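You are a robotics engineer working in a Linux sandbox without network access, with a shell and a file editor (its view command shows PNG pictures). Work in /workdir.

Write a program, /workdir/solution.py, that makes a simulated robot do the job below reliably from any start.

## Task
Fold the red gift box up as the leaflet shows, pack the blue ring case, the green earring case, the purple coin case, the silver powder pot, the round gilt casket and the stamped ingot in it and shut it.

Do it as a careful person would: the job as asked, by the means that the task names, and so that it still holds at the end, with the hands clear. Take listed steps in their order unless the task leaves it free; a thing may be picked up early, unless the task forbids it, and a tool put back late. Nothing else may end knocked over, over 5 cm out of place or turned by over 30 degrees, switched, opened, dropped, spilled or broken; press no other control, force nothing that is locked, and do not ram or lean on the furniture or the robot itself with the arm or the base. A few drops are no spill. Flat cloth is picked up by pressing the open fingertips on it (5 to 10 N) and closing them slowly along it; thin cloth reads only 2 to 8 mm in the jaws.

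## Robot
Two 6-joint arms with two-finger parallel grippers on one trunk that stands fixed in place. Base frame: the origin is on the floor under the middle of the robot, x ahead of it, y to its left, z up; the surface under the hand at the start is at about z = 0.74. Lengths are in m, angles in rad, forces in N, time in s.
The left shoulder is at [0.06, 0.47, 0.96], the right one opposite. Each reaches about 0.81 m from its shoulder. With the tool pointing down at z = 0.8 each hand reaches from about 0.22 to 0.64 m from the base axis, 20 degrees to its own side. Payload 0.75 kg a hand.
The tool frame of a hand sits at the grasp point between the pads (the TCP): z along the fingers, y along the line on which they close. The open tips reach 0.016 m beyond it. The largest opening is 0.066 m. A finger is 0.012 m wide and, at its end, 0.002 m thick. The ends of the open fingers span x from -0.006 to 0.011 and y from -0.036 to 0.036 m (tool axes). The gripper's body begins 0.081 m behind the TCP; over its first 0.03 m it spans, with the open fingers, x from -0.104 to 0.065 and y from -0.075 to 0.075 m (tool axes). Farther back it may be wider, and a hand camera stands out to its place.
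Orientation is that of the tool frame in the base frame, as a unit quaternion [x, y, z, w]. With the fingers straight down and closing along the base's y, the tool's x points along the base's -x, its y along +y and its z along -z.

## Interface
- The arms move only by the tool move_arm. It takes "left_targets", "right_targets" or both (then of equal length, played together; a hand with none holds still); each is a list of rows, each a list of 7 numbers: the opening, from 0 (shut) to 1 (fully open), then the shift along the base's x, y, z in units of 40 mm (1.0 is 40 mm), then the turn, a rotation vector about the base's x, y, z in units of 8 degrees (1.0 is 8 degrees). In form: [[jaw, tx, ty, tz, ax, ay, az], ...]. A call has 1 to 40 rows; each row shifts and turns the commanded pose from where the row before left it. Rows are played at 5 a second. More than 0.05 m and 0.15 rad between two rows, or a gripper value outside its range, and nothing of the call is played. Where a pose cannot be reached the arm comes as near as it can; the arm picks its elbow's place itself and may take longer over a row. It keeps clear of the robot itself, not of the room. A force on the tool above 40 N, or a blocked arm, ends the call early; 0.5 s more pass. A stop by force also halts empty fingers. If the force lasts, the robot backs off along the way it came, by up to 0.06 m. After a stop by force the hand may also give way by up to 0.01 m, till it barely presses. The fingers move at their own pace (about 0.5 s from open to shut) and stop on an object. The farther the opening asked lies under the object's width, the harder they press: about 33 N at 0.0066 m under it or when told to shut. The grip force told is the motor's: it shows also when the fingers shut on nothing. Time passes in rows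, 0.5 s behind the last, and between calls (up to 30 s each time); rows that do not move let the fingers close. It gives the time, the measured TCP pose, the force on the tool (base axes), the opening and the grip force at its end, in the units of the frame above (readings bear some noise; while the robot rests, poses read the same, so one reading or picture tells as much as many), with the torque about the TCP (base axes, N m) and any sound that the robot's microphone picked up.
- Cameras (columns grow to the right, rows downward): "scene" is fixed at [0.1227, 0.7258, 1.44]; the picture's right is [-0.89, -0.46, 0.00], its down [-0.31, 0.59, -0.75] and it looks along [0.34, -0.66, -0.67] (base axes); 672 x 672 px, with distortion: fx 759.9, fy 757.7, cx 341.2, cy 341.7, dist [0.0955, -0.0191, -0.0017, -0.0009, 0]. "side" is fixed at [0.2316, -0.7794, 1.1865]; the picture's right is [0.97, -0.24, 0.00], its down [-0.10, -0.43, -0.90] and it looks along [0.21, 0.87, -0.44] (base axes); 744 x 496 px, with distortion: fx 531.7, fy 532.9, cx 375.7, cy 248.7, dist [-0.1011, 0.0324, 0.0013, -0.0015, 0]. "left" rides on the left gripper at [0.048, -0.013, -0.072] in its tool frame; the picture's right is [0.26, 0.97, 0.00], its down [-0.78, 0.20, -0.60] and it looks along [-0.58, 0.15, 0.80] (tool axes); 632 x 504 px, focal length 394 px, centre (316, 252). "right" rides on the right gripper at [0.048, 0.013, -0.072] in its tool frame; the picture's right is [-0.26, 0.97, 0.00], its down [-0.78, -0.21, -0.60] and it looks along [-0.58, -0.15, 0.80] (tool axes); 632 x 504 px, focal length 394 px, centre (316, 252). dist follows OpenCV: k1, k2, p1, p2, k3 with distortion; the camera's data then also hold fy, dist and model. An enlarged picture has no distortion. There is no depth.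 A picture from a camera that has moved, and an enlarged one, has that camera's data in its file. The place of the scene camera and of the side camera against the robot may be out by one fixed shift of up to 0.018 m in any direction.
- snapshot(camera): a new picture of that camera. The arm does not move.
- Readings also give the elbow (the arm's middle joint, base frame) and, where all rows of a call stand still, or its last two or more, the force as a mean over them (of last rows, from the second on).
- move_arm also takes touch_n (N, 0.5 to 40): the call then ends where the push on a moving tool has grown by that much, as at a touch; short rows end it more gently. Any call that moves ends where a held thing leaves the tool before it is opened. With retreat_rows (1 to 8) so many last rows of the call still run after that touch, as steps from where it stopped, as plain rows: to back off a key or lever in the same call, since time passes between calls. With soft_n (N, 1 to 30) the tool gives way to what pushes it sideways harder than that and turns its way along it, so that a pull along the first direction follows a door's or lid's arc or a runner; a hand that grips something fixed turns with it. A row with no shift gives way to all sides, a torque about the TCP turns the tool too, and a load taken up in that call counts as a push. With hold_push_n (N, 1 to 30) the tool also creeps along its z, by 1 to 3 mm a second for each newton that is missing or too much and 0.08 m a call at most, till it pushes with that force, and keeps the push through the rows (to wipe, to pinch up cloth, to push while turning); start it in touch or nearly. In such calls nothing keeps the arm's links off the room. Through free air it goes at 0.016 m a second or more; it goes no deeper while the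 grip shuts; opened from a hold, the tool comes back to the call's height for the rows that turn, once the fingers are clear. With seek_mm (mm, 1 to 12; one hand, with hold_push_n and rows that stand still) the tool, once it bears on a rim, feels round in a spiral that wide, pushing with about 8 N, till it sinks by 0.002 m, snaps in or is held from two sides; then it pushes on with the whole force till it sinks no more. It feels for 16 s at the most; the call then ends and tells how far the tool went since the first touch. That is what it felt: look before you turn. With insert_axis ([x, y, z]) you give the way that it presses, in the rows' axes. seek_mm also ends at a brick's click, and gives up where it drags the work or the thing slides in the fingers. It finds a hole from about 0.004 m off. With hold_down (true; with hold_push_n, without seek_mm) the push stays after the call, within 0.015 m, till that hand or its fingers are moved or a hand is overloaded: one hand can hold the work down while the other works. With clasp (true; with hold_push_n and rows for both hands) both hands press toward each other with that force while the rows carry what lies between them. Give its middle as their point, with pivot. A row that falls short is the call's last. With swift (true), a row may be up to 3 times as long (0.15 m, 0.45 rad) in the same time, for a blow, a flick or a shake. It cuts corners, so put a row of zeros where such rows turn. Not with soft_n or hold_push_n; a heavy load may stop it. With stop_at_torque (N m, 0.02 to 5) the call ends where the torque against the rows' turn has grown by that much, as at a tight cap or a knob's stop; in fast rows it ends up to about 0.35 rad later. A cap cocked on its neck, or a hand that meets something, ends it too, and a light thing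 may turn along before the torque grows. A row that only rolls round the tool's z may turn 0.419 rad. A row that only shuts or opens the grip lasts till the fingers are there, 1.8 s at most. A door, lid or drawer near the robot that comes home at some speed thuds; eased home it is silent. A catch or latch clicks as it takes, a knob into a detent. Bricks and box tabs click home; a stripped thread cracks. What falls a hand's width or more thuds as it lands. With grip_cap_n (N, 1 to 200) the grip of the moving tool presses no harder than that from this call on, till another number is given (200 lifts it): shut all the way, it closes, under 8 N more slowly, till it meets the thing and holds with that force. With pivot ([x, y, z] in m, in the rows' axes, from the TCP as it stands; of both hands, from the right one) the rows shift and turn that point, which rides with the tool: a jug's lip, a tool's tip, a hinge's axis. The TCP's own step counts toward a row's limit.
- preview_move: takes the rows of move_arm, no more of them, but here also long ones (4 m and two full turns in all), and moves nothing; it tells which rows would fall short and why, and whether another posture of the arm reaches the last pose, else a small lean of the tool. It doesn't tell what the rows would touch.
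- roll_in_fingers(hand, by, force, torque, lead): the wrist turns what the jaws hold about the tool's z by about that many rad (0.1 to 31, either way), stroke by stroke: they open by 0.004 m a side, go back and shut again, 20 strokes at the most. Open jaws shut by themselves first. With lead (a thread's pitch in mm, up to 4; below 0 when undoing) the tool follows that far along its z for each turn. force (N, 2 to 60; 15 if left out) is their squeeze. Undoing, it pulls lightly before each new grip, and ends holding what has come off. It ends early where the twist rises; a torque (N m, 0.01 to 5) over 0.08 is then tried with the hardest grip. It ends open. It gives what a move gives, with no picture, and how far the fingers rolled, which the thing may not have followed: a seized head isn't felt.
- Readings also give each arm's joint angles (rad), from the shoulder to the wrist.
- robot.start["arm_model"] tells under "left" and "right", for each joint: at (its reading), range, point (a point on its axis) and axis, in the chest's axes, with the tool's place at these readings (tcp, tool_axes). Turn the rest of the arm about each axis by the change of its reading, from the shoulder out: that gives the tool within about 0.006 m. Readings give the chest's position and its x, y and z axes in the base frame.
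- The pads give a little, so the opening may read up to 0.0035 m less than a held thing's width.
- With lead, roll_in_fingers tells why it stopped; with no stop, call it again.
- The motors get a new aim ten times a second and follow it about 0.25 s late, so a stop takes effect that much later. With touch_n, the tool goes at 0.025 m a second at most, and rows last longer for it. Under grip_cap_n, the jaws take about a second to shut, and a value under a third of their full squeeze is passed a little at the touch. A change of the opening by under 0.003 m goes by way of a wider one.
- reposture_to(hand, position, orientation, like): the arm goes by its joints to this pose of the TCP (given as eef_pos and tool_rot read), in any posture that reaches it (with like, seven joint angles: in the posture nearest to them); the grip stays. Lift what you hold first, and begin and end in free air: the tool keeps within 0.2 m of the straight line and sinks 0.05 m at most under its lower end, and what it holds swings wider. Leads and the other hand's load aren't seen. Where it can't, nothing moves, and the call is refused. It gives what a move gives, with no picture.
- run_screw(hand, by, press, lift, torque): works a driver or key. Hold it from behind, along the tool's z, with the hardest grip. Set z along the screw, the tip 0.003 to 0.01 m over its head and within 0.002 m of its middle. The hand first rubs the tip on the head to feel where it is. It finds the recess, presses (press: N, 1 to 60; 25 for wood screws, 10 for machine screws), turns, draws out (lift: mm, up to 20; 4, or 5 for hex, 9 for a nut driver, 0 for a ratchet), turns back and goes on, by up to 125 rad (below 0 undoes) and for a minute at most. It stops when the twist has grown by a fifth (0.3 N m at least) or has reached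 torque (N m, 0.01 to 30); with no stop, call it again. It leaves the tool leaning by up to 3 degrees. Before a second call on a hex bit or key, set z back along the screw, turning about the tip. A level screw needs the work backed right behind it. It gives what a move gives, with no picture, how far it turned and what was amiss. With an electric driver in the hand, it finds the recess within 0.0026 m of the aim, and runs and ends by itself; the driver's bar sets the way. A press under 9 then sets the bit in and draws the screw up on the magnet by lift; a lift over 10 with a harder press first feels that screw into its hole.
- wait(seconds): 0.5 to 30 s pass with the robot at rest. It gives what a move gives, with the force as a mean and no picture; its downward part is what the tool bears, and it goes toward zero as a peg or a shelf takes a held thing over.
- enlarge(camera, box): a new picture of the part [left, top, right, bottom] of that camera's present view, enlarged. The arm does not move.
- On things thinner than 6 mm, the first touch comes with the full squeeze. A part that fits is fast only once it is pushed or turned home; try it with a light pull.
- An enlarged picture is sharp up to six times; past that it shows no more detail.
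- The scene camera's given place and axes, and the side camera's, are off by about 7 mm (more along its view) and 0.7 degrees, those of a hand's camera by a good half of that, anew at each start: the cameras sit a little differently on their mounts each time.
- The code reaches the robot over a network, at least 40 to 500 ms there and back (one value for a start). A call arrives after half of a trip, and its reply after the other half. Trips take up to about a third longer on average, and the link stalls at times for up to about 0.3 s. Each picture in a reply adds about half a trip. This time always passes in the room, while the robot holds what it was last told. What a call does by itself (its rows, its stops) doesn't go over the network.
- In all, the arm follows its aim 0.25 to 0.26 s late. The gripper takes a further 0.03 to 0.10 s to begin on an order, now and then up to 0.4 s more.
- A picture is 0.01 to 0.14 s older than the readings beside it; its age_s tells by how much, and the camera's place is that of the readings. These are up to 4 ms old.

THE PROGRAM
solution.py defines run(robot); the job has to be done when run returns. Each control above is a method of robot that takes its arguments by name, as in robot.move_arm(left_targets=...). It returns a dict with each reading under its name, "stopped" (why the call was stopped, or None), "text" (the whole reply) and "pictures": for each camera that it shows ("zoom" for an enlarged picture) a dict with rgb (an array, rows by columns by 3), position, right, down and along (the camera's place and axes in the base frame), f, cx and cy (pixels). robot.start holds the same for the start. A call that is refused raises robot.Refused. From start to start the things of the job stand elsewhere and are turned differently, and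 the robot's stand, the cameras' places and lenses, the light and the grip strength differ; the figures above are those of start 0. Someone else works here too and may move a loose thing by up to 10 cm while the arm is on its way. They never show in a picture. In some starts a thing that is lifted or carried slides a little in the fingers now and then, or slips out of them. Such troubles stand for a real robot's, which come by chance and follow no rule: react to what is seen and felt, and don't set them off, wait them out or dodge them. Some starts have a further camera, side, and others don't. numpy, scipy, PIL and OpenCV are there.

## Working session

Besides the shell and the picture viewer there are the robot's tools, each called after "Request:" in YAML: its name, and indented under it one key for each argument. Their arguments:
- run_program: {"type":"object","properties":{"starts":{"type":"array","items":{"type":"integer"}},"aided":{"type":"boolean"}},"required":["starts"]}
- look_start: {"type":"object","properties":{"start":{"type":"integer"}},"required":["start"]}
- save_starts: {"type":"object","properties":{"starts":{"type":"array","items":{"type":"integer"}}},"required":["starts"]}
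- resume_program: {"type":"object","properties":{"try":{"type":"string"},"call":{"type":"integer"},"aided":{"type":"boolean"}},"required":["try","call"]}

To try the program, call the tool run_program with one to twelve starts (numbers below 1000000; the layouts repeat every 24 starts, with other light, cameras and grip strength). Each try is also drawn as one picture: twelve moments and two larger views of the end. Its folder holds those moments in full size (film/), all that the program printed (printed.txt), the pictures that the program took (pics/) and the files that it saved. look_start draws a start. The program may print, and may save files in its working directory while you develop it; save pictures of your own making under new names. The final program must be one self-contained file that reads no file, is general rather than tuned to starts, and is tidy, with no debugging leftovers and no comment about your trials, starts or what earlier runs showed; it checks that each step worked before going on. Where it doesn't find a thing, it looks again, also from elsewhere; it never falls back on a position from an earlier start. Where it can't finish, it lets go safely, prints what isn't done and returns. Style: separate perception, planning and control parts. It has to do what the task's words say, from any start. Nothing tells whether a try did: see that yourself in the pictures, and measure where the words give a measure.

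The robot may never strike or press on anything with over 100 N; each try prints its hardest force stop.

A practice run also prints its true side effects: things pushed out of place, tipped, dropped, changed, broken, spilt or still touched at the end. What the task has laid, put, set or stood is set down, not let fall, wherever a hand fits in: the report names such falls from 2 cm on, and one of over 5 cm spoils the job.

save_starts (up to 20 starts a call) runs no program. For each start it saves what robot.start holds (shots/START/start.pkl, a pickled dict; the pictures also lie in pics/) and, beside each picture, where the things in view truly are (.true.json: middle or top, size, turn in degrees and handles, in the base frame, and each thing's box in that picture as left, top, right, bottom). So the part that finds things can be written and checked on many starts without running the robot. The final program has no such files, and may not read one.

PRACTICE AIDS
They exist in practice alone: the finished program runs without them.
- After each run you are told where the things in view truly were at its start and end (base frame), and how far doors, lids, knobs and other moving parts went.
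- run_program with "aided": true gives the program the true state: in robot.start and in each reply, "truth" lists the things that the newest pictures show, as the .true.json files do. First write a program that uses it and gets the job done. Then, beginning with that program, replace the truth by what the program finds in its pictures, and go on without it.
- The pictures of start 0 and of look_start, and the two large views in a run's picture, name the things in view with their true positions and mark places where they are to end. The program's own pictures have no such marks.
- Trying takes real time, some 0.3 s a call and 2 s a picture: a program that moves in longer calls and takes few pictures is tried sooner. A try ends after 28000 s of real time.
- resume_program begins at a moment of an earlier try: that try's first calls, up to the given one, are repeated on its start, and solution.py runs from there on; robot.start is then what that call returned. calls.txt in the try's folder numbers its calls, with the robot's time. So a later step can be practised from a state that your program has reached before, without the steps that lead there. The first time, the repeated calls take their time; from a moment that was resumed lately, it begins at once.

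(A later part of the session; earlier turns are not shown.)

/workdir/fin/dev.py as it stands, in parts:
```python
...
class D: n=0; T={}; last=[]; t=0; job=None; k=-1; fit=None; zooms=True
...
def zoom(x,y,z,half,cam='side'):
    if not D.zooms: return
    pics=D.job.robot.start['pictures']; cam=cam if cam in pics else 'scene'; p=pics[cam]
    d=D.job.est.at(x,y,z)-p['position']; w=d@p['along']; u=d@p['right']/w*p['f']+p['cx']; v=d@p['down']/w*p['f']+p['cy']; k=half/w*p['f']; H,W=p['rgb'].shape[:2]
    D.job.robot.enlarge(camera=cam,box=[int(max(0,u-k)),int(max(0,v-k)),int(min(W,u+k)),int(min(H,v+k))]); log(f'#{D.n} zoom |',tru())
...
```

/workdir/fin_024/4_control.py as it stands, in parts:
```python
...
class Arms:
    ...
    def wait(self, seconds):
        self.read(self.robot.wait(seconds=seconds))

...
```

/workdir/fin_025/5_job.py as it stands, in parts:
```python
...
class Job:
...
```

```bash
cd /workdir && ls && cat b.sh && cat x25.py && cat fin/dev.py && wc -l fin/*
```

```text
b.sh
cal1.py
cal2.py
cal3.py
cal4.py
cal5.py
ch.py
dry.py
dry2.py
e1.py
e10.py
e11.py
e12.py
e13.py
e14.py
e15.py
e16.py
e17.py
e2.py
e3.py
e4.py
e5.py
e6.py
e7.py
e8.py
e9.py
exlib.py
fin
fin_024
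fin_025
fitarm.py
fitfr.py
fitk.py
fitk2.py
kin.py
l.sh
last.sh
lay.py
lg.sh
lg2.sh
lib.py
mk.sh
mz.py
pics
reach.py
rp.py
runs
shots
solution.py
sq.py
src
src_015
src_019
src_020
st.py
start0
t1.py
tmp
tq.py
ts.py
util.py
x24.py
x25.py
#!/bin/bash
# b.sh [dev [xN.py]] : builds solution.py from fin/
cd /workdir; cat fin/[1-5]_*.py > solution.py
if [ "$1" = dev ]; then cat fin/dev.py $2 >> solution.py; fi
python3 -c "import ast;ast.parse(open('solution.py').read())"; wc -l solution.py

def variant(k):
    Job.WING={1:(85,156),6:(85,156),10:(89,166),13:(85,156)}.get(k,(87,162))
    Job.FLAP={1:(84,154),3:(86,160),4:(93,170),6:(90,166),7:(84,154),9:(86,160),12:(82,150)}.get(k,(90,166))
    if k in (3,7,10,13,20): BEND[-1]=clamping(8,116,2.5)
def afterwards():
    D.job.robot.wait(seconds=20); zoom(0,20,50,0.15)
_ff=Job.fold_front
def dev_ff(s):
    try: _ff(s)
    except Failed as e: print('FRONT FAILED',e); s.withdraw()
Job.fold_front=dev_ff

# ---------------- development hooks (not part of the final program)
import builtins,sys,pickle,traceback,time
np.set_printoptions(precision=4,suppress=True,linewidth=200)
class D: n=0; T={}; last=[]; t=0; job=None; k=-1; fit=None; zooms=True
def log(*a):
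    with open('log.txt','a') as f: builtins.print(*a,file=f)
def print(*a): log(*a); builtins.print(*a)
ALIAS={'left side':'side-','right side':'side+','left front ear':'front ear-','right front ear':'front ear+','left back ear':'back ear-','right back ear':'back ear+','front wall':'front','wall top':'top','inner wall':'inner','back wall':'back','lid':'lid','left lid wing':'wing-','right lid wing':'wing+','lid flap':'flap'}
def sh(n): return n.replace('front ear','fe').replace('back ear','be').replace('side','s').replace('wing','w')
def vec(v,k=1): return '['+' '.join(f'{a:.{k}f}' for a in v)+']'
def tru():
    return ' '.join(f"{sh(ALIAS[t['name'][13:]])}={t['now']:.0f}" for t in sorted(D.last,key=lambda t:t['name']) if 'now' in t and abs(t['now'])>1.5 and t['name'][13:] in ALIAS)+''.join(f" B{vec(t['centre'],3)},{t['yaw']:.0f},t{t['tilt']}" for t in D.last if t['name']=='red gift box')
class Spy:
    def __init__(s,robot): s._r=robot; s.start=robot.start; s.Refused=robot.Refused; s.note(robot.start)
    def note(s,r):
        if 'truth' in r:
            D.last=r['truth']
            for t in r['truth']: D.T[t['name'].replace('red gift box ','')]=t
        D.t=r.get('t',D.t); D.r=r
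    def __getattr__(s,name):
        def call(**kw):
            r=getattr(s._r,name)(**kw); D.n+=1; s.note(r)
            if name in('move_arm','wait','reposture_to'):
                for l in r['text'].split('\n'):
                    if l and not l.startswith(('t:','left_','right_','chest','left joints','right joints','stops so far')): log(f'#{D.n}   TEXT',l[:110])
            return r
        return call
def caller():
    f=sys._getframe(2)
    while f.f_code.co_name in('go','follow','trace','<genexpr>','<listcomp>','dev_move','dev_follow','recognise','dev_see'): f=f.f_back
    return f'{f.f_code.co_name}:{f.f_lineno}'
def state(h,goal,tag):
    p,R=h.est.tips(h.name,goal); pn,Rn=h.pose(); RB=rot_z(h.est.box[2])
    log(f"#{D.n} {tag} {h.name[0]} at{vec(RB.T@(pn-h.est.at(0,0))*1000,0)} e{vec(RB.T@(pn-p)*1000)} F{vec(RB.T@D.r[h.name+'_contact_force'],0)} o{h.opening:.1f} |",tru())
_move,_follow,_see,_borne,_picture=Arms.move,Arms.follow,Estimate.see_box,borne_out,Arms.picture
def dev_move(s,steps,learn=False,**kw):
    goals={h:h.goal for h in steps}; ok=_move(s,steps,learn,**kw)
    for h,g in goals.items():
        if not ok or not learn or np.linalg.norm(h.est.tips(h.name,g)[0]-h.pose()[0])>0.006: state(h,g,caller()+('' if ok else ' BLOCKED'))
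    return ok
def dev_borne(view,camera,angles,watched):
    D.fit=(camera,angles,support(view,camera,angles),mismatch(view,camera,angles),support(view,camera,angles,watched) if watched else None); return _borne(view,camera,angles,watched)
def dev_see(s,hand,q,view,options=None):
    with open('looks.pkl','ab') as f: pickle.dump(dict(n=view.n,h=hand,q=q,options=options,est=dict(s.__dict__),blind=np.packbits(view.blind)),f)
    t0=time.process_time(); ok=_see(s,hand,q,view,options); cam,ang,sup,mis,own=D.fit; b=s.box
    log(f"#{view.n} look {caller()} {hand[0]} {'ok' if ok else 'FAIL'} {sup[0]}/{sup[1]} m{mis[0]*100:.0f},{mis[1]*100:.0f} {'' if own is None else f'{own[0]}/{own[1]} '}{time.process_time()-t0:.1f}s B[{b[0]:.4f} {b[1]:.4f} {np.degrees(b[2]):.1f}]",' '.join(f'{sh(k)}={a:.0f}' for k,a in ang.items() if abs(a)>1.5),'|',tru())
    im=view.rgb.copy()
    for p in outline(view,cam,panel_poses(ang))[1]: cv2.circle(im,tuple(np.round(p*16).astype(int).tolist()),16,(0,255,255),-1,cv2.LINE_AA,4)
    cv2.imwrite(f'ov_{view.n:03d}_{hand}.jpg',im[:,:,::-1]); return ok
def dev_picture(s,hand):
    v=_picture(s,hand); v.n=D.n
    with open('pics.pkl','ab') as f: pickle.dump(dict(n=D.n,h=hand.name,q=hand.q,cam=s.est.camera(hand.name,hand.q),blind=np.packbits(v.blind),by=caller()),f)
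    return v
Arms.move,Estimate.see_box,borne_out,Arms.picture=dev_move,dev_see,dev_borne,dev_picture
def zoom(x,y,z,half,cam='side'):
    if not D.zooms: return
    pics=D.job.robot.start['pictures']; cam=cam if cam in pics else 'scene'; p=pics[cam]
    d=D.job.est.at(x,y,z)-p['position']; w=d@p['along']; u=d@p['right']/w*p['f']+p['cx']; v=d@p['down']/w*p['f']+p['cy']; k=half/w*p['f']; H,W=p['rgb'].shape[:2]
    D.job.robot.enlarge(camera=cam,box=[int(max(0,u-k)),int(max(0,v-k)),int(min(W,u+k)),int(min(H,v+k))]); log(f'#{D.n} zoom |',tru())
def traced(owner,name,show=lambda *a,**k:'',after=None):
    f=owner[name] if isinstance(owner,dict) else getattr(owner,name)
    def g(*a,**k):
        log(f'== {name}',show(*a,**k),f't={D.t:.0f}'); r=f(*a,**k)
        if after: after(r,*a)
        return r
    owner.__setitem__(name,g) if isinstance(owner,dict) else setattr(owner,name,g)
def items(*_):
    for n,s in D.job.table.items.items():
        t=D.T.get(n); log('   item',n,vec(s.at,3),f'{np.degrees(s.yaw):.0f} q{s.quality:.2f}','' if t is None else f"err{vec((s.at-t['centre'][:2])*1000,0)} yaw{t['yaw']:.0f}")
G=globals()
traced(G,'crease',lambda a,n,*r:(n,r[1:])); traced(G,'fold_ear',lambda a,h,n:n); traced(G,'slide',lambda a,to:to); traced(G,'carry',lambda a,to:to)
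traced(G,'prise',lambda a,g,r,t:f'{g.hand} lean{g.lean} rest{r:.0f}'); traced(G,'wrap',lambda a,g,r,t:f'{g.hand} lean{g.lean} rest{r:.0f} goal{t}')
traced(G,'bend_top'); traced(G,'roll_inner_wall',after=lambda *a:zoom(0,-69,30,0.1)); traced(G,'squeeze_front',after=lambda *a:zoom(0,-69,30,0.1))
traced(G,'seat_tabs',after=lambda *a:(zoom(0,-69,30,0.1),log('   clicks',D.job.arms.clicks)))
traced(G,'lift_lid',after=lambda *a:zoom(0,80,50,0.18)); traced(G,'push_lid_over',after=lambda r,*a:(log('   ok',r),zoom(0,20,50,0.15,'scene'))); traced(G,'tuck_flap',after=lambda r,*a:(log('   ok',r),zoom(0,20,50,0.15))); traced(G,'shut_lid',after=lambda *a:(zoom(0,20,50,0.15),zoom(0,20,50,0.15,'scene'))); traced(G,'lid_is_shut',after=lambda r,*a:log('   shut',r))
traced(G,'shift_thing',lambda a,t,n,tr,h:f"{n} {tr.hand} {vec(tr.pick.place,3)} c{tr.pick.closing:.0f} l{tr.pick.lean} g{tr.pick.gap} -> {vec(tr.put.place,3)} c{tr.put.closing:.0f} true{vec(D.T[n]['centre'],3) if n in D.T else ''} yaw{D.T[n]['yaw'] if n in D.T else ''}",lambda r,a,t,n,*_:log('   arrived',r,vec(D.T[n]['centre'],3) if n in D.T else ''))
traced(Job,'search',lambda j,n,*a:len(n),items); traced(Job,'find_again',lambda j,n,at:(n,at)); traced(Job,'pack',lambda j,n:n); traced(Job,'clear'); traced(Job,'shut'); traced(Job,'withdraw'); traced(Job,'survey',after=lambda r,j:log('   edge',j.table.edge))
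_trace=trace
def trace(arms,grip,keys,*a,**k):
    ok=_trace(arms,grip,keys,*a,**k)
    if any(keys[-1] is key for key in (HANDOVER[-1],TUCK[1],TUCK[2])): zoom(0,-10,60,0.13,'scene'); zoom(0,-10,60,0.13)
    return ok
KEYS={0: [0.3268, 0.1336, 0.9996], 1: [0.3229, 0.1442, 1.0485], 2: [0.3979, 0.2885, 1.0736], 3: [0.344, 0.074, 0.9979], 4: [0.3329, 0.1167, 1.016], 5: [0.3923, 0.1407, 0.9776], 6: [0.4352, 0.2692, 0.9967], 7: [0.3402, 0.0934, 1.0222], 8: [0.4315, 0.3505, 1.0445], 9: [0.3302, 0.1257, 1.0545], 10: [0.3354, 0.1098, 0.9993], 11: [0.3738, 0.1856, 0.9681], 12: [0.3305, 0.1244, 1.0437], 13: [0.2841, 0.0487, 1.0396], 14: [0.2737, 0.0919, 1.0631], 15: [0.2673, 0.1114, 1.0687], 16: [0.267, 0.1112, 1.0713], 17: [0.3266, 0.1328, 1.0021], 18: [0.3771, 0.178, 0.9736], 19: [0.3414, 0.0886, 1.0153], 20: [0.3289, 0.128, 0.994], 21: [0.3246, 0.1394, 0.9998], 22: [0.3741, 0.1848, 1.0186], 23: [0.365, 0.2027, 0.9985], 24: [0.3676, 0.1979, 1.0268], 25: [0.3695, 0.1943, 1.0158], 26: [0.3646, 0.2039, 1.0377], 27: [0.3439, 0.0742, 1.0095], 28: [0.3335, 0.1148, 1.0322], 29: [0.3812, 0.1691, 0.9858], 30: [0.3767, 0.1791, 0.9975], 31: [0.3365, 0.1067, 0.9913], 32: [0.3948, 0.3421, 1.0567], 33: [0.3158, 0.1584, 1.0281], 34: [0.2774, 0.0823, 1.0675], 35: [0.3576, 0.2158, 0.9926], 36: [0.3492, 0.6863, 0.9757], 37: [0.3474, 0.0575, 0.9977], 38: [0.3305, 0.1231, 0.9993], 39: [0.338, 0.1014, 1.0116]}
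_attempt=Job.attempt
def dev_attempt(s,step,afresh=False):
    r=_attempt(s,step,afresh)
    if r: print('TROUBLE',r)
    return r
Job.attempt=dev_attempt
_init=Job.__init__
def dev_init(s,robot): _init(s,robot); D.job=s
Job.__init__=dev_init
_run=run
def variant(k): pass
def afterwards(): pass
def run(robot):
    D.k=min(KEYS,key=lambda s:np.abs(np.array(KEYS[s])-robot.start['left_eef_pos']).sum()); variant(D.k)
    try: _run(Spy(robot)); afterwards()
    except Exception: print(traceback.format_exc()[-1200:])
    log('== end',f't={D.t:.0f}','clicks',D.job.arms.clicks,'|',tru())
   307 fin/1_models.py
   582 fin/2_perception.py
   434 fin/3_planning.py
   775 fin/4_control.py
   190 fin/5_job.py
   101 fin/dev.py
  2389 total
```

```bash
cd /workdir && cat fin/5_job.py
```

```text
# ======================================================================================================================
# The job
# ======================================================================================================================

class Job:
    WING, FLAP = (87, 162), (52, 104)

    def __init__(self, robot):
        self.robot, self.est, self.table = robot, Estimate(), Table()
        self.arms = Arms(robot, self.est)
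        self.stations, self.packed = {}, []

    def steps(self):
        return [('find the blank and the things', self.survey),
                ('fold the side walls up', self.fold_sides),
                ('fold the ears in', self.fold_ears),
                ('fold the front wall and lock its tabs', self.fold_front),
                ("fold the lid's wings and flap", self.fold_lid),
                *((f'pack the {name}', partial(self.pack, name)) for name in ITEMS),
                ('shut the lid', self.shut)]

    def find_blank(self, views):
        shots = [(view, view.camera) for view in views]
        self.est.x[Estimate.BOX] = find_box(shots, {}, np.array([0.47, 0.0]), 0.3, np.radians(np.arange(-180, 180, 3)))

    def survey(self):
        """Finds the blank, calibrates both arms on it, and maps the table."""
        arms, est = self.arms, self.est
        self.find_blank(map(View, self.robot.start['pictures'].values()))
        for hand in arms.hands.values():
            arms.repose(hand, home_pose(hand.name))
        points, seen = {arms.left: (0, 180), arms.right: (0, -70)}, []
        for place in BOX_VIEWS * 3:
            arms.go({hand: hand.glide(*box_view(est, hand.name, est.at(*point), *place), gap=WIDE) for hand, point in points.items()})
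            views = {hand: arms.picture(hand) for hand in points}
            found = [est.see_box(hand.name, hand.q, view) for hand, view in views.items()]
            if not any(found):
                self.find_blank([*views.values(), View(self.robot.snapshot(camera='scene')['pictures']['scene'])])
                est.disturb(0.02, 4)
            seen += [(hand.name, hand.q, view) for hand, view in views.items()]
            if min(est.box_seen.values()) >= len(BOX_VIEWS):
                break
        else:
            raise Failed('the blank cannot be made out')
        for name, q, view in seen:
            self.table.take(TableView(view, est.camera(name, q)), ())
        self.search(ITEMS, 3)
        self.stations = plan_stations(self.table.edge)

    def search(self, names, least=1):
        """Looks over the table afresh, from one place after another, until these things are found."""
        arms, table = self.arms, self.table
        table.items = {name: item for name, item in table.items.items() if name not in names}
        for count, place in enumerate(TABLE_VIEWS):
            if count >= least and all(name in table.items for name in names):
                break
            arms.go({hand: hand.travel(*table_view(name, *place), gap=WIDE) for name, hand in arms.hands.items()})
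            for hand in arms.hands.values():
                table.take(arms.sight(hand), names)
        arms.park()

    def find_again(self, name, near):
        """Looks for a thing where it was last known to be, and then all over the table."""
        arms = self.arms
        hand = arms.left if near[1] > 0 else arms.right
        arms.park(arms.right if hand is arms.left else arms.left)
        for roll in (-55, 55):
            arms.go({hand: hand.travel(*thing_view(self.est, hand.name, near, roll), gap=WIDE)})
            self.table.take(arms.sight(hand), [name])
            if name in self.table.items:
                return
        self.search([name])
        if name not in self.table.items:
            raise Failed(f'the {name} is not to be found')

    def move_thing(self, name, choose, height):
        """Moves a thing as choose(mover) plans it, over and again if it is lost. Tells whether there was a plan."""
        near = self.est.box[:2]
        for _ in range(6):
            if name not in self.table.items:
                self.find_again(name, near)
            near = self.table.items[name].at
            transfer = approach(self.arms, self.table, name, choose)
            if transfer is None and name in self.table.items:
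                return False
            if transfer and shift_thing(self.arms, self.table, name, transfer, height):
                return True
        raise Failed(f'the {name} cannot be got hold of')

    def set_aside(self, name, margin):
        return self.move_thing(name, lambda mover: mover.aside(margin), 0.058 if card_height(self.est) > 0.01 else 0.03)

    def clear(self, *stations):
        """Moves the things that lie where card or fingers will come on the way through these stations."""
        margin = work_margin(self.table, [self.est.box] + [self.stations[name].pose for name in stations])
        for name, item in list(self.table.items.items()):
            if margin[self.table.cells(item.at[None])] < radius(ITEMS[name]) + 0.015:
                self.set_aside(name, margin)
        self.arms.park()

    def fold_sides(self):
        self.clear(*self.stations)
        locate(self.arms, self.arms.left, here=False)
        for name in ('side-', 'side+'):
            crease(self.arms, name, self.stations[name], 86, 154)

    def fold_ears(self):
        arms = self.arms
        for end, station, hand, holder, spot, tilt in (('back', 'back ears', arms.left, arms.right, (25, -150), 28),
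                                                       ('front', 'front', arms.right, arms.left, (25, 200), 24)):
            bring(arms, self.stations[station])
            hold_down(arms, holder, spot, tilt, 14)
            for side in '-+':
                fold_ear(arms, hand, f'{end} ear{side}')
            let_go(arms, holder)
            arms.park()

    def fold_front(self):
        self.search(ITEMS, 2)
        self.clear('front', 'wing-', 'lid')
        fold_front(self.arms, self.stations['front'])

    def fold_lid(self):
        crease(self.arms, 'wing-', self.stations['wing-'], *self.WING)
        crease(self.arms, 'wing+', self.stations['lid'], *self.WING)
        crease(self.arms, 'flap', self.stations['lid'], *self.FLAP)
        bring(self.arms, self.stations['lid'])
        for hand in self.arms.hands.values():
            locate(self.arms, hand, here=False)
            self.arms.park()

    def pack(self, name):
        """Packs one thing, by way of a nearer spot if it lies too far off to be picked up nearly upright."""
        arms, est = self.arms, self.est
        for _ in range(4):
            if self.move_thing(name, Mover.into_box, 0.06):
                hand = min(arms.hands.values(), key=lambda h: np.linalg.norm(h.pose()[0] - est.at(0, 0)))
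                arms.go({hand: hand.shift(UP * 0.03, gap=WIDE) + hand.stay(2)})
                sight = arms.sight(hand)
                if sight.cover(name, self.table.items[name].at, TABLE + THICK / 1000) > 0.6:
                    self.packed.append(name)
                    recognise(est, hand, sight.view)
                    return
                del self.table.items[name]
            elif not self.set_aside(name, work_margin(self.table, [est.box, est.box])):
                break
        raise Failed(f'the {name} cannot be brought into the box')

    def shut(self):
        self.arms.park()
        for _ in range(3):
            shut_lid(self.arms)
            if lid_is_shut(self.arms):
                return
        raise Failed('the lid does not stay shut')

    def attempt(self, step, afresh=False):
        """Runs a step, if need be after a fresh look at the box. Gives what went wrong, or None."""
        try:
            if afresh:
                self.est.disturb(0.008, 3)
                locate(self.arms, self.arms.left, here=False)
                self.arms.park()
            step()
        except (Failed, self.robot.Refused) as trouble:
            self.withdraw()
            return str(trouble)
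        return None

    def withdraw(self):
        """Lets go of everything and takes the hands away."""
        for hand in self.arms.hands.values():
            with suppress(Failed, self.robot.Refused):
                hand.relax()
                self.arms.move({hand: hand.shift(UP * 0.002, push=NO_PUSH) + hand.stay(3, gap=min(WIDE, hand.opening + 12))
                                + hand.shift(-hand.aimed()[1][:, 2] * 0.05)})
                self.arms.park(hand)


def run(robot):
    job = Job(robot)
    steps = job.steps()
    for done, (_, step) in enumerate(steps):
        trouble = job.attempt(step) and job.attempt(step, afresh=done > 0)
        if trouble:
            print(f'Stopped: {trouble}. Not done:', '; '.join(what for what, _ in steps[done:]))
            return
    print('The box is folded, packed and shut.')
```

```bash
cd /workdir && sed -n 400,775p fin/4_control.py
```

```text
def wrap(arms, grip, rest, goal):
    """Closes the outer finger over a raised flap and lays it toward the inner one. Gives the angle reached."""
    hand, width = arms.hands[grip.hand], grip.line.width
    edge = flap_reach(width, rest)
    inset = min(width + 1, 61 - edge)
    angles = np.linspace(rest, min(goal, 146) if inset < width - 12 else goal, 22)[1:]
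    tilts = np.interp(angles, [rest, rest + 10, min(rest + 58, 122), 135, 180], [3, 15, 42, 42, 18])
    gaps = np.array([wrap_gap(width, inset, angle, tilt) for angle, tilt in zip(angles, tilts)])
    arms.go({hand: hand.travel(*grip.pose(inset, WIDE, 0, 7), gap=WIDE)}, grip_cap_n=30)
    if land(arms, grip, inset, WIDE, 0):
        poses, told = [grip.pose(inset, gap, tilt) for gap, tilt in zip(gaps, tilts)], gaps - np.linspace(1, 2, len(gaps))
        steps = hand.line(*grip.pose(inset, WIDE, 0), rows=1, push=-UP * 21, at=grip.pivot(inset - 6))
        steps += hand.line(*grip.pose(inset, inset + edge, 2), rows=1, gap=inset + edge + 3)
        steps += hand.path(poses[:13], gap=told[:13], push=-UP * 23, at=grip.pivot(inset - 10))
        steps += hand.path(poses[13:], gap=told[13:], push=-UP * 26, at=grip.pivot(inset - gaps[-1] / 2))
        if arms.move({hand: steps + hand.stay(SETTING)}):
            back = [(tips + UP * 0.003, axes) for tips, axes in poses[:5:-2]]
            arms.move({hand: hand.path(back[:1], push=NO_PUSH) + hand.path(back[1:], gap=gaps[:5:-2][1:])})
    leave(arms, grip, inset)
    return angles[-1]


def rest_of(est, name):
    return est.angles[name] + (est.angles['top'] if name == 'inner' else 0)


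def crease(arms, name, station, enough, goal=0):
    """Works a flap until it rests at enough degrees or more; to stand upright, it is laid over as far as goal."""
    est, hand, trim, steep = arms.est, None, 0.0, 41
    for _ in range(12):
        rest = rest_of(est, name)
        if rest >= enough:
            break
        leeway = 1.0 if hand is None else 1.3 if rest < steep else 2.5
        if hand is None or not stands_at(est, station, leeway):
            bring(arms, station)
            grip = choose_grip(est, name, crease_poses, least=4)
            hand = arms.hands[grip.hand]
            arms.go({hand: hand.travel(*grip.lookout(), gap=WIDE)})
            locate(arms, hand)
        grip = choose_grip(est, name, crease_poses, [hand.name], grip.lean)
        reached = prise(arms, grip, rest, trim) if rest < steep else wrap(arms, grip, rest, goal)
        guess = max(rest, rest_after(reached))
        est.disturb(0.007, 2.5)
        if name == 'inner':
            est.expect('top', guess / 6, 2)
        est.expect(name, guess, 30)
        for ear in carried_by([name])[1:] if guess > 75 else ():
            est.expect(ear, -6, 5)
        arms.go({hand: hand.travel(*grip.lookout(), gap=WIDE)})
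        locate(arms, hand, any_angle(name), (*grip.line.at, 0))
        trim = max(trim - 0.4, -1.2)
        if 33 <= rest < 55 and rest_of(est, name) < rest + 4:
            steep = 33 if rest < steep else 55
        if reached == goal and rest_of(est, name) > enough - 6:
            goal, enough = goal + 2, enough - 1
    arms.park()
    if rest_of(est, name) < enough - 3:
        raise Failed(f'the {name} does not stay up')


def fold_ear(arms, hand, name):
    """Pinches an ear and turns it so far in that it springs back to a right angle."""
    est, bend = arms.est, 157
    for _ in range(4):
        rest = est.angles[name]
        if 84 <= rest <= 99:
            return
        end = 80 if rest > 99 else bend
        pose = choose_ear_turn(est, hand.name, name, rest, end)
        arms.go({hand: hand.travel(*pulled_in(est, hand.name, *pose(rest, 75)), gap=WIDE)}, grip_cap_n=12)
        locate(arms, hand)
        rest = est.angles[name]
        arms.go({hand: hand.travel(*pose(rest, 35))})
        if arms.move({hand: hand.line(*pose(rest), gap=40) + hand.stay(4, gap=0)}) and hand.opening < 6:
            turning = np.linspace(rest, end, int(abs(end - rest) / 8) + 2)[1:]
            if arms.move({hand: hand.path([pose(angle) for angle in turning]) + hand.stay(SETTING)}):
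                arms.move({hand: hand.path([pose(angle) for angle in np.linspace(end, 88, 9)[1:]])})
            bend = min(bend + 4, 165)
        arms.move({hand: hand.stay(2, gap=26) + hand.shift(UP * 0.035)})
        arms.go({hand: hand.travel(*pulled_in(est, hand.name, *pose(88, 85)), gap=WIDE) + hand.stay(1)})
        est.disturb(0.004, 1.5)
        est.expect(name, 88, 30)
        est.expect(PANELS[name].parent, est.angles[PANELS[name].parent], 4)
        locate(arms, hand, [{name: angle} for angle in range(-21, 127, 7)])
    if not 80 <= est.angles[name] <= 104:
        raise Failed(f'the {name} does not stay in')


# ---- The front wall

def sweep(hand, grip, keys, stride):
    path = between(keys, stride)
    return hand.path([grip.key(*key) for key in path], gap=[key[2] for key in path])


def trace(arms, grip, keys, stride, most, jaws=None, **how):
    path = between(keys, stride)
    gaps = [key[2] for key in path] if jaws is None else jaws
    return arms.follow(arms.hands[grip.hand], [grip.key(*key) for key in path], gaps, most, **how)


def face_front(arms, options=None):
    """Looks at the front wall from close by with the right hand."""
    grip = choose_grip(arms.est, 'front', lambda g: [g.key(-170, 110, WIDE, -30)], ['right'])
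    arms.go({arms.right: arms.right.travel(*grip.key(-170, 110, WIDE, -30), gap=WIDE)})
    locate(arms, arms.right, options, (0, -70, 20))


def front_grip(est, keys):
    return choose_grip(est, 'front', lambda grip: [grip.key(*key) for key in keys], ['right'])


def bend_top(arms):
    """Lifts the inner wall, clamps it with the strip above the front wall, and creases it over at the front wall's edge."""
    est, hand = arms.est, arms.right
    grip = front_grip(est, PLOUGH + ASTRIDE + BEND + UNBEND)
    arms.go({hand: hand.travel(*grip.key(*PLOUGH[0]), gap=PLOUGH[0][2])}, grip_cap_n=40)
    if (arms.move({hand: sweep(hand, grip, PLOUGH[:3], 7)}) and trace(arms, grip, PLOUGH[2:], 7, 20, chunk=3)
            and trace(arms, grip, ASTRIDE, 6, 20, 22) and trace(arms, grip, [ASTRIDE[-1], BEND[0]], 4, 20, 11, exact=True)
            and arms.move({hand: hand.stay(4, gap=0)}) and hand.opening < 6 and trace(arms, grip, BEND, 6, 25)):
        arms.move({hand: hand.stay(SETTING)})
        hand.relax()
        arms.move({hand: sweep(hand, grip, BEND[-1:] + UNBEND[:2], 7) + hand.stay(2, gap=30)
                   + hand.line(*grip.key(*UNBEND[2]), gap=WIDE)})
    else:
        hand.relax()
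        arms.move({hand: hand.stay(3, gap=30) + hand.shift(-hand.aimed()[1][:, 2] * 0.07)})
    est.disturb(0.004, 1.5)
    for hinge, angle, spread in (('front', 5, 15), ('top', 55, 25), ('inner', 17, 12)):
        est.expect(hinge, angle, spread)
    face_front(arms, [{'front': front, 'top': top, 'inner': 17} for front in (0, 10, 20) for top in (3, 25, 45, 55, 65)])


def squeeze_front(arms, grip):
    """Squeezes the inner wall against the front wall, rocking its tabs over the floor until they click into their slots."""
    hand, clicks, tilt = arms.right, arms.clicks, 0

    def upright(tilt):
        gap = max(9.0, hand.opening)
        return -70.5 + gap, 10.5 if gap > 10.5 else 7.5, gap, tilt

    hand.relax()
    arms.move({hand: hand.line(*grip.key(-59, 10.5, 11.5, 0), rows=4, gap=0) + hand.stay(3)}, grip_cap_n=40)
    for rock in (9, -7) * 3 + (9,):
        trace(arms, grip, [upright(tilt), upright(rock)], 4, 15, 0)
        tilt = rock
        if rock > 0 and arms.clicks > clicks:
            break
    hand.relax()
    arms.move({hand: hand.stay(2, gap=0, push=-UP * 14) + hand.stay(5)}, grip_cap_n=11)


def roll_inner_wall(arms):
    """Stands the front wall up and rolls the inner wall over the ears, down to its slots."""
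    est, hand = arms.est, arms.right
    entry, free = (FROM_FLAT, 4) if est.angles['front'] < 25 else (FROM_RAISED, 2)
    grip = front_grip(est, entry + ROLL)
    arms.go({hand: hand.travel(*grip.key(*entry[0]), gap=WIDE) + sweep(hand, grip, entry[:2], 14)}, grip_cap_n=40)
    if free > 2:
        arms.move({hand: sweep(hand, grip, entry[1:free], 7)})
    if trace(arms, grip, entry[free - 1:], 6, 18) and all(
            trace(arms, grip, leg, 5, 18) and hand.opening < leg[1][2] + 4 for leg in zip(ROLL, ROLL[1:])):
        squeeze_front(arms, grip)
    hand.relax()
    arms.move({hand: hand.stay(1, push=NO_PUSH) + hand.shift(est.way(0, 0.006, 0.002), rows=3, gap=max(34, hand.opening))
               + hand.shift(UP * 0.095, gap=WIDE)}, grip_cap_n=30)


def front_stands(arms):
    """Looks whether the front wall has stayed upright, which it does only with the inner wall rolled down."""
    est, bends = arms.est, ((3, 20), (25, 30), (45, 45), (60, 20), (60, 45), (58, 65))
    est.disturb(0.004, 1.5)
    for hinge in ('front', 'top', 'inner'):
        est.expect(hinge, 60, 40)
    for hinge in ('side-', 'side+', 'front ear-', 'front ear+'):
        est.expect(hinge, est.angles[hinge], 5)
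    options = [{'front': front, 'top': top, 'inner': inner} for front in (0, 18, 36, 50, 65) for top, inner in bends]
    locate(arms, arms.right, options + [{'front': 90, 'top': 84, 'inner': 95}], (0, -70, 20), here=False)
    if est.angles['front'] < 82:
        return False
    for hinge, angle in (('front', 89.5), ('top', 87), ('inner', 92)):
        est.expect(hinge, angle, 0.7)
    est.disturb(0.002, 0.7)
    return True


def seat_tabs(arms):
    """Presses on the top of the front wall, to push the tabs right down into their slots."""
    hand = arms.right
    hold_down(arms, hand, (0, -64), 28, 12, 48.5)
    for force in (20, 27):
        arms.move({hand: hand.stay(2, push=-UP * force) + hand.stay(3)})
    let_go(arms, hand)


def fold_front(arms, station):
    est = arms.est
    for _ in range(6):
        if est.angles['front'] < 22:
            crease(arms, 'inner', station, 14)
        bring(arms, station, 2)
        locate(arms, arms.left, here=False)
        hold_down(arms, arms.left, (10, 50), 44, 24, lean=est.way(0, -2))
        face_front(arms)
        if rest_of(est, 'inner') < 55 and est.angles['front'] < 35:
            bend_top(arms)
        if rest_of(est, 'inner') >= 55 or est.angles['front'] >= 35:
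            roll_inner_wall(arms)
        let_go(arms, arms.left)
        est.expect('front', 90, 40)
        arms.park()
        if front_stands(arms):
            seat_tabs(arms)
            if front_stands(arms) and arms.clicks:
                break
        arms.park()
    arms.park()
    if est.angles['front'] < 82:
        raise Failed('the tabs of the inner wall do not take')


# ---- The lid

def lift_lid(arms):
    """Lifts the lid by its flap so far that it stays off the table and a finger fits under it."""
    est, hand, top = arms.est, arms.left, 55
    flap = est.angles['flap']
    grip = choose_grip(est, 'flap', lambda g: [lid_lift_pose(g, flap, angle, top, back)
                                               for angle, back in ((0, 0), (0, 70), (top, 0), (20, 60))], ['left'])
    arms.go({hand: hand.travel(*grip.lookout(), gap=WIDE)}, grip_cap_n=10)
    locate(arms, hand)
    grip = grip.anew()

    def arc(start, end, rows):
        return hand.path([lid_lift_pose(grip, flap, angle, top) for angle in np.linspace(start, end, rows + 1)[1:]])

    arms.go({hand: hand.travel(*lid_lift_pose(grip, flap, 0, top, 35), gap=30)})
    if arms.move({hand: hand.line(*lid_lift_pose(grip, flap, 0, top)) + hand.stay(4, gap=0)}):
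        arms.move({hand: arc(0, top, 11) + arc(top, 19, 5)})
    arms.move({hand: hand.stay(2, gap=40) + hand.shift(-hand.aimed()[1][:, 2] * 0.06, gap=WIDE)}, grip_cap_n=30)
    est.expect('back', 17, 8)
    est.expect('lid', 5, 5)


def is_at(hand, grip, key, leeway):
    return np.linalg.norm(hand.pose()[0] - grip.key(*key)[0]) < leeway


def push_lid_over(arms, grip):
    """Stands the back wall up with the left hand and tips the lid forward until its wings are in the box."""
    est, hand = arms.est, arms.left
    back, lid = est.angles['back'], est.angles['lid']
    if back + lid < 35:
        entry, way = LID_ENTRY, LID_UP
    else:
        entry = [(y + off, z + up, gap, tilt) for y, z, gap, tilt in [under_lid(back, lid, 98)] for off, up in ((60, 40), (30, 0), (8, 0))]
        way = entry[-1:] + ([under_lid(78, min(lid, 45), 90)] + LID_UP[-1:] if lid > 14 else LID_UP[-3:])
    arms.go({hand: hand.travel(*grip.key(*entry[0]), gap=WIDE) + sweep(hand, grip, entry[:2], 14)})
    return (arms.move({hand: sweep(hand, grip, entry[1:], 7)}) and trace(arms, grip, way, 8, 10, chunk=3)
            and trace(arms, grip, LID_OVER, 6, 12, exact=True) and is_at(hand, grip, LID_OVER[-1], 0.008))


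def tuck_flap(arms, left_grip):
    """The right hand takes the lid over and bends the flap into the box, while the left backs the box from behind."""
    est, left, right = arms.est, arms.left, arms.right
    reach = [HANDOVER[-1], on_lid(60.5, 62, 3), round_corner(60.5, est.angles['flap'])]
    grip = front_grip(est, HANDOVER + reach + TUCK + HOME)
    right.relax()
    if not (arms.move({right: right.shift(UP * 0.002, push=NO_PUSH) + right.line(*grip.key(*HANDOVER[0]))})
            and arms.move({right: right.line(*grip.key(*HANDOVER[1]), gap=64) + sweep(right, grip, HANDOVER[1:3], 10)}, learn=True)
            and trace(arms, grip, HANDOVER[2:], 4, 8, exact=True)):
        return False
    left.relax()
    if not (arms.move({left: sweep(left, left_grip, LID_OVER[-1:] + BACKSTOP[:3], 12)}, learn=True)
            and arms.move({left: sweep(left, left_grip, BACKSTOP[2:], 5), right: sweep(right, grip, reach[:2], 7)})):
        return False
    backing = {left: left_grip.key(*BACKSTOP[-1])}
    if not (trace(arms, grip, reach[1:] + TUCK[:2], 4, 14, exact=True, backing=backing)
            and trace(arms, grip, TUCK[1:], 3, 14, backing=backing) and is_at(right, grip, TUCK[-1], 0.006)):
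        return False
    left.relax()
    right.relax()
    return (arms.move({right: sweep(right, grip, HOME[:3], 7), left: left.stay(3) + left.shift(est.way(0, 0.02, 0.005))})
            and trace(arms, grip, HOME[2:], 4, 12, exact=True) and arms.move({right: right.stay(SETTING)}))


def shut_lid(arms):
    """Shuts the lid, which is then held by its flap springing against the inner wall, and eases the hands off."""
    est, left, right = arms.est, arms.left, arms.right
    locate(arms, right, here=False)
    hold_down(arms, right, (0, -64), 48, 12, 48.5)
    if est.angles['back'] < 12:
        lift_lid(arms)
    grip = choose_grip(est, 'lid', lambda g: [g.key(*key) for key in LID_ENTRY + LID_UP + LID_OVER + BACKSTOP], ['left'])
    if push_lid_over(arms, grip):
        tuck_flap(arms, grip)
    for hand in (left, right):
        hand.relax()
    arms.move({left: left.stay(1, push=NO_PUSH) + left.shift(est.way(0, 0.09, 0.06), speed=0.06)})
    arms.move({right: right.stay(1, push=NO_PUSH) + right.shift(UP * 0.012, speed=0.03)
               + right.shift(est.way(0, -0.05, 0.09), speed=0.07)})
    est.expect('back', 90, 40)
    arms.park()


def lid_is_shut(arms):
    est = arms.est
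    est.disturb(0.005, 2)
    est.expect('back', 75, 40)
    est.expect('lid', 45, 40)
    est.expect('flap', max(est.angles['flap'], 62), 20)
    flap = est.angles['flap']
    options = [{'back': back, 'lid': lid, 'flap': flap} for back in (0, 20, 40, 55, 70) for lid in (0, 20, 40, 55)]
    locate(arms, arms.right, options + [{'back': 87, 'lid': lid, 'flap': 88} for lid in (72, 79, 86, 93)], (0, 0, 50), here=False)
    arms.park()
    return est.angles['back'] > 80 and est.angles['back'] + est.angles['lid'] > 176


# ---- Moving the things

def wrists(arms):
    return {name: hand.goal[5] for name, hand in arms.hands.items()}


def approach(arms, table, name, choose):
    """Brings a hand over a thing and takes a close look. Gives the transfer that choose(mover) plans, or None."""
    hand = None
    for _ in range(5):
        item = table.items[name]
        transfer = choose(Mover(arms.est, table, item, wrists(arms)))
        if transfer is None:
            return None
        if hand is arms.hands[transfer.hand]:
            (tips, axes), (wanted, turned) = hand.aimed(), transfer.pick.pose(HOVER)
            if np.linalg.norm(tips - wanted) < 0.015 and np.linalg.norm(rotvec(axes @ turned.T)) < 0.3:
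                return transfer
        hand = arms.hands[transfer.hand]
        arms.park(arms.left if hand is arms.right else arms.right)
        arms.go({hand: hand.travel(*transfer.pick.pose(HOVER), gap=WIDE)}, grip_cap_n=25)
        table.items[name] = arms.sight(hand).find(name, item.at, (0.06, 0.06), transfer.pick.place[2], 0.55)
        if table.items[name] is None:
            break
    del table.items[name]
    return None


def shift_thing(arms, table, name, transfer, height):
    """Picks a thing up, carries it at this height and sets it down. Tells whether it has got there in the fingers."""
    hand, pick, put = arms.hands[transfer.hand], transfer.pick, transfer.put

    def holds():
        return pick.span - 7 < hand.opening < pick.span + 4

    del table.items[name]
    arms.go({hand: hand.line(*pick.pose(0.032), gap=pick.gap)})
    arrived = arms.move({hand: hand.line(*pick.pose(), speed=0.07) + hand.stay(5, gap=0)}) and holds()
    if arrived:
        arms.move({hand: hand.line(*pick.pose(height), speed=0.08)})
        arrived = holds() and arms.move({hand: hand.glide(*put.pose(height)) + hand.stay(1)}, learn=True) and holds()
        if arrived:
            arms.move({hand: hand.line(*put.pose(0.02), speed=0.07) + hand.line(*put.pose(), speed=0.04, push=-UP * 3)})
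            arrived = holds() and hand.pose()[0][2] < put.pose(0.012)[0][2]
        if not arrived and hand.opening > 8:
            arms.move({hand: hand.shift(UP * (pick.pose(height)[0][2] - hand.aimed()[0][2]), push=NO_PUSH)
                       + hand.glide(*pick.pose(height))})
            arms.move({hand: hand.line(*pick.pose(), speed=0.04, push=-UP * 3)})
    hand.relax()
    arms.move({hand: hand.stay(3, gap=min(WIDE, max(hand.opening, pick.span) + 8), push=NO_PUSH)
               + hand.shift(-hand.aimed()[1][:, 2] * 0.06)})
    if arrived:
        yaw = np.radians(put.closing + (90 if put.span == ITEMS[name].width else 0))
        table.items[name] = Sighting(name, put.place[:2], yaw, 1.0)
    return arrived
```

```bash
cd /workdir && cat > x26.py <<'E'

def variant(k):
    Job.FLAP={0:(60,116),5:(60,116),11:(60,116),16:(60,116),2:(68,128),14:(68,128),19:(68,128)}.get(k,(52,104))
def afterwards():
    D.job.robot.wait(seconds=20); zoom(0,20,50,0.15); zoom(0,20,50,0.15,'scene')
E
./b.sh dev x26.py
```

```text
2394 solution.py
```

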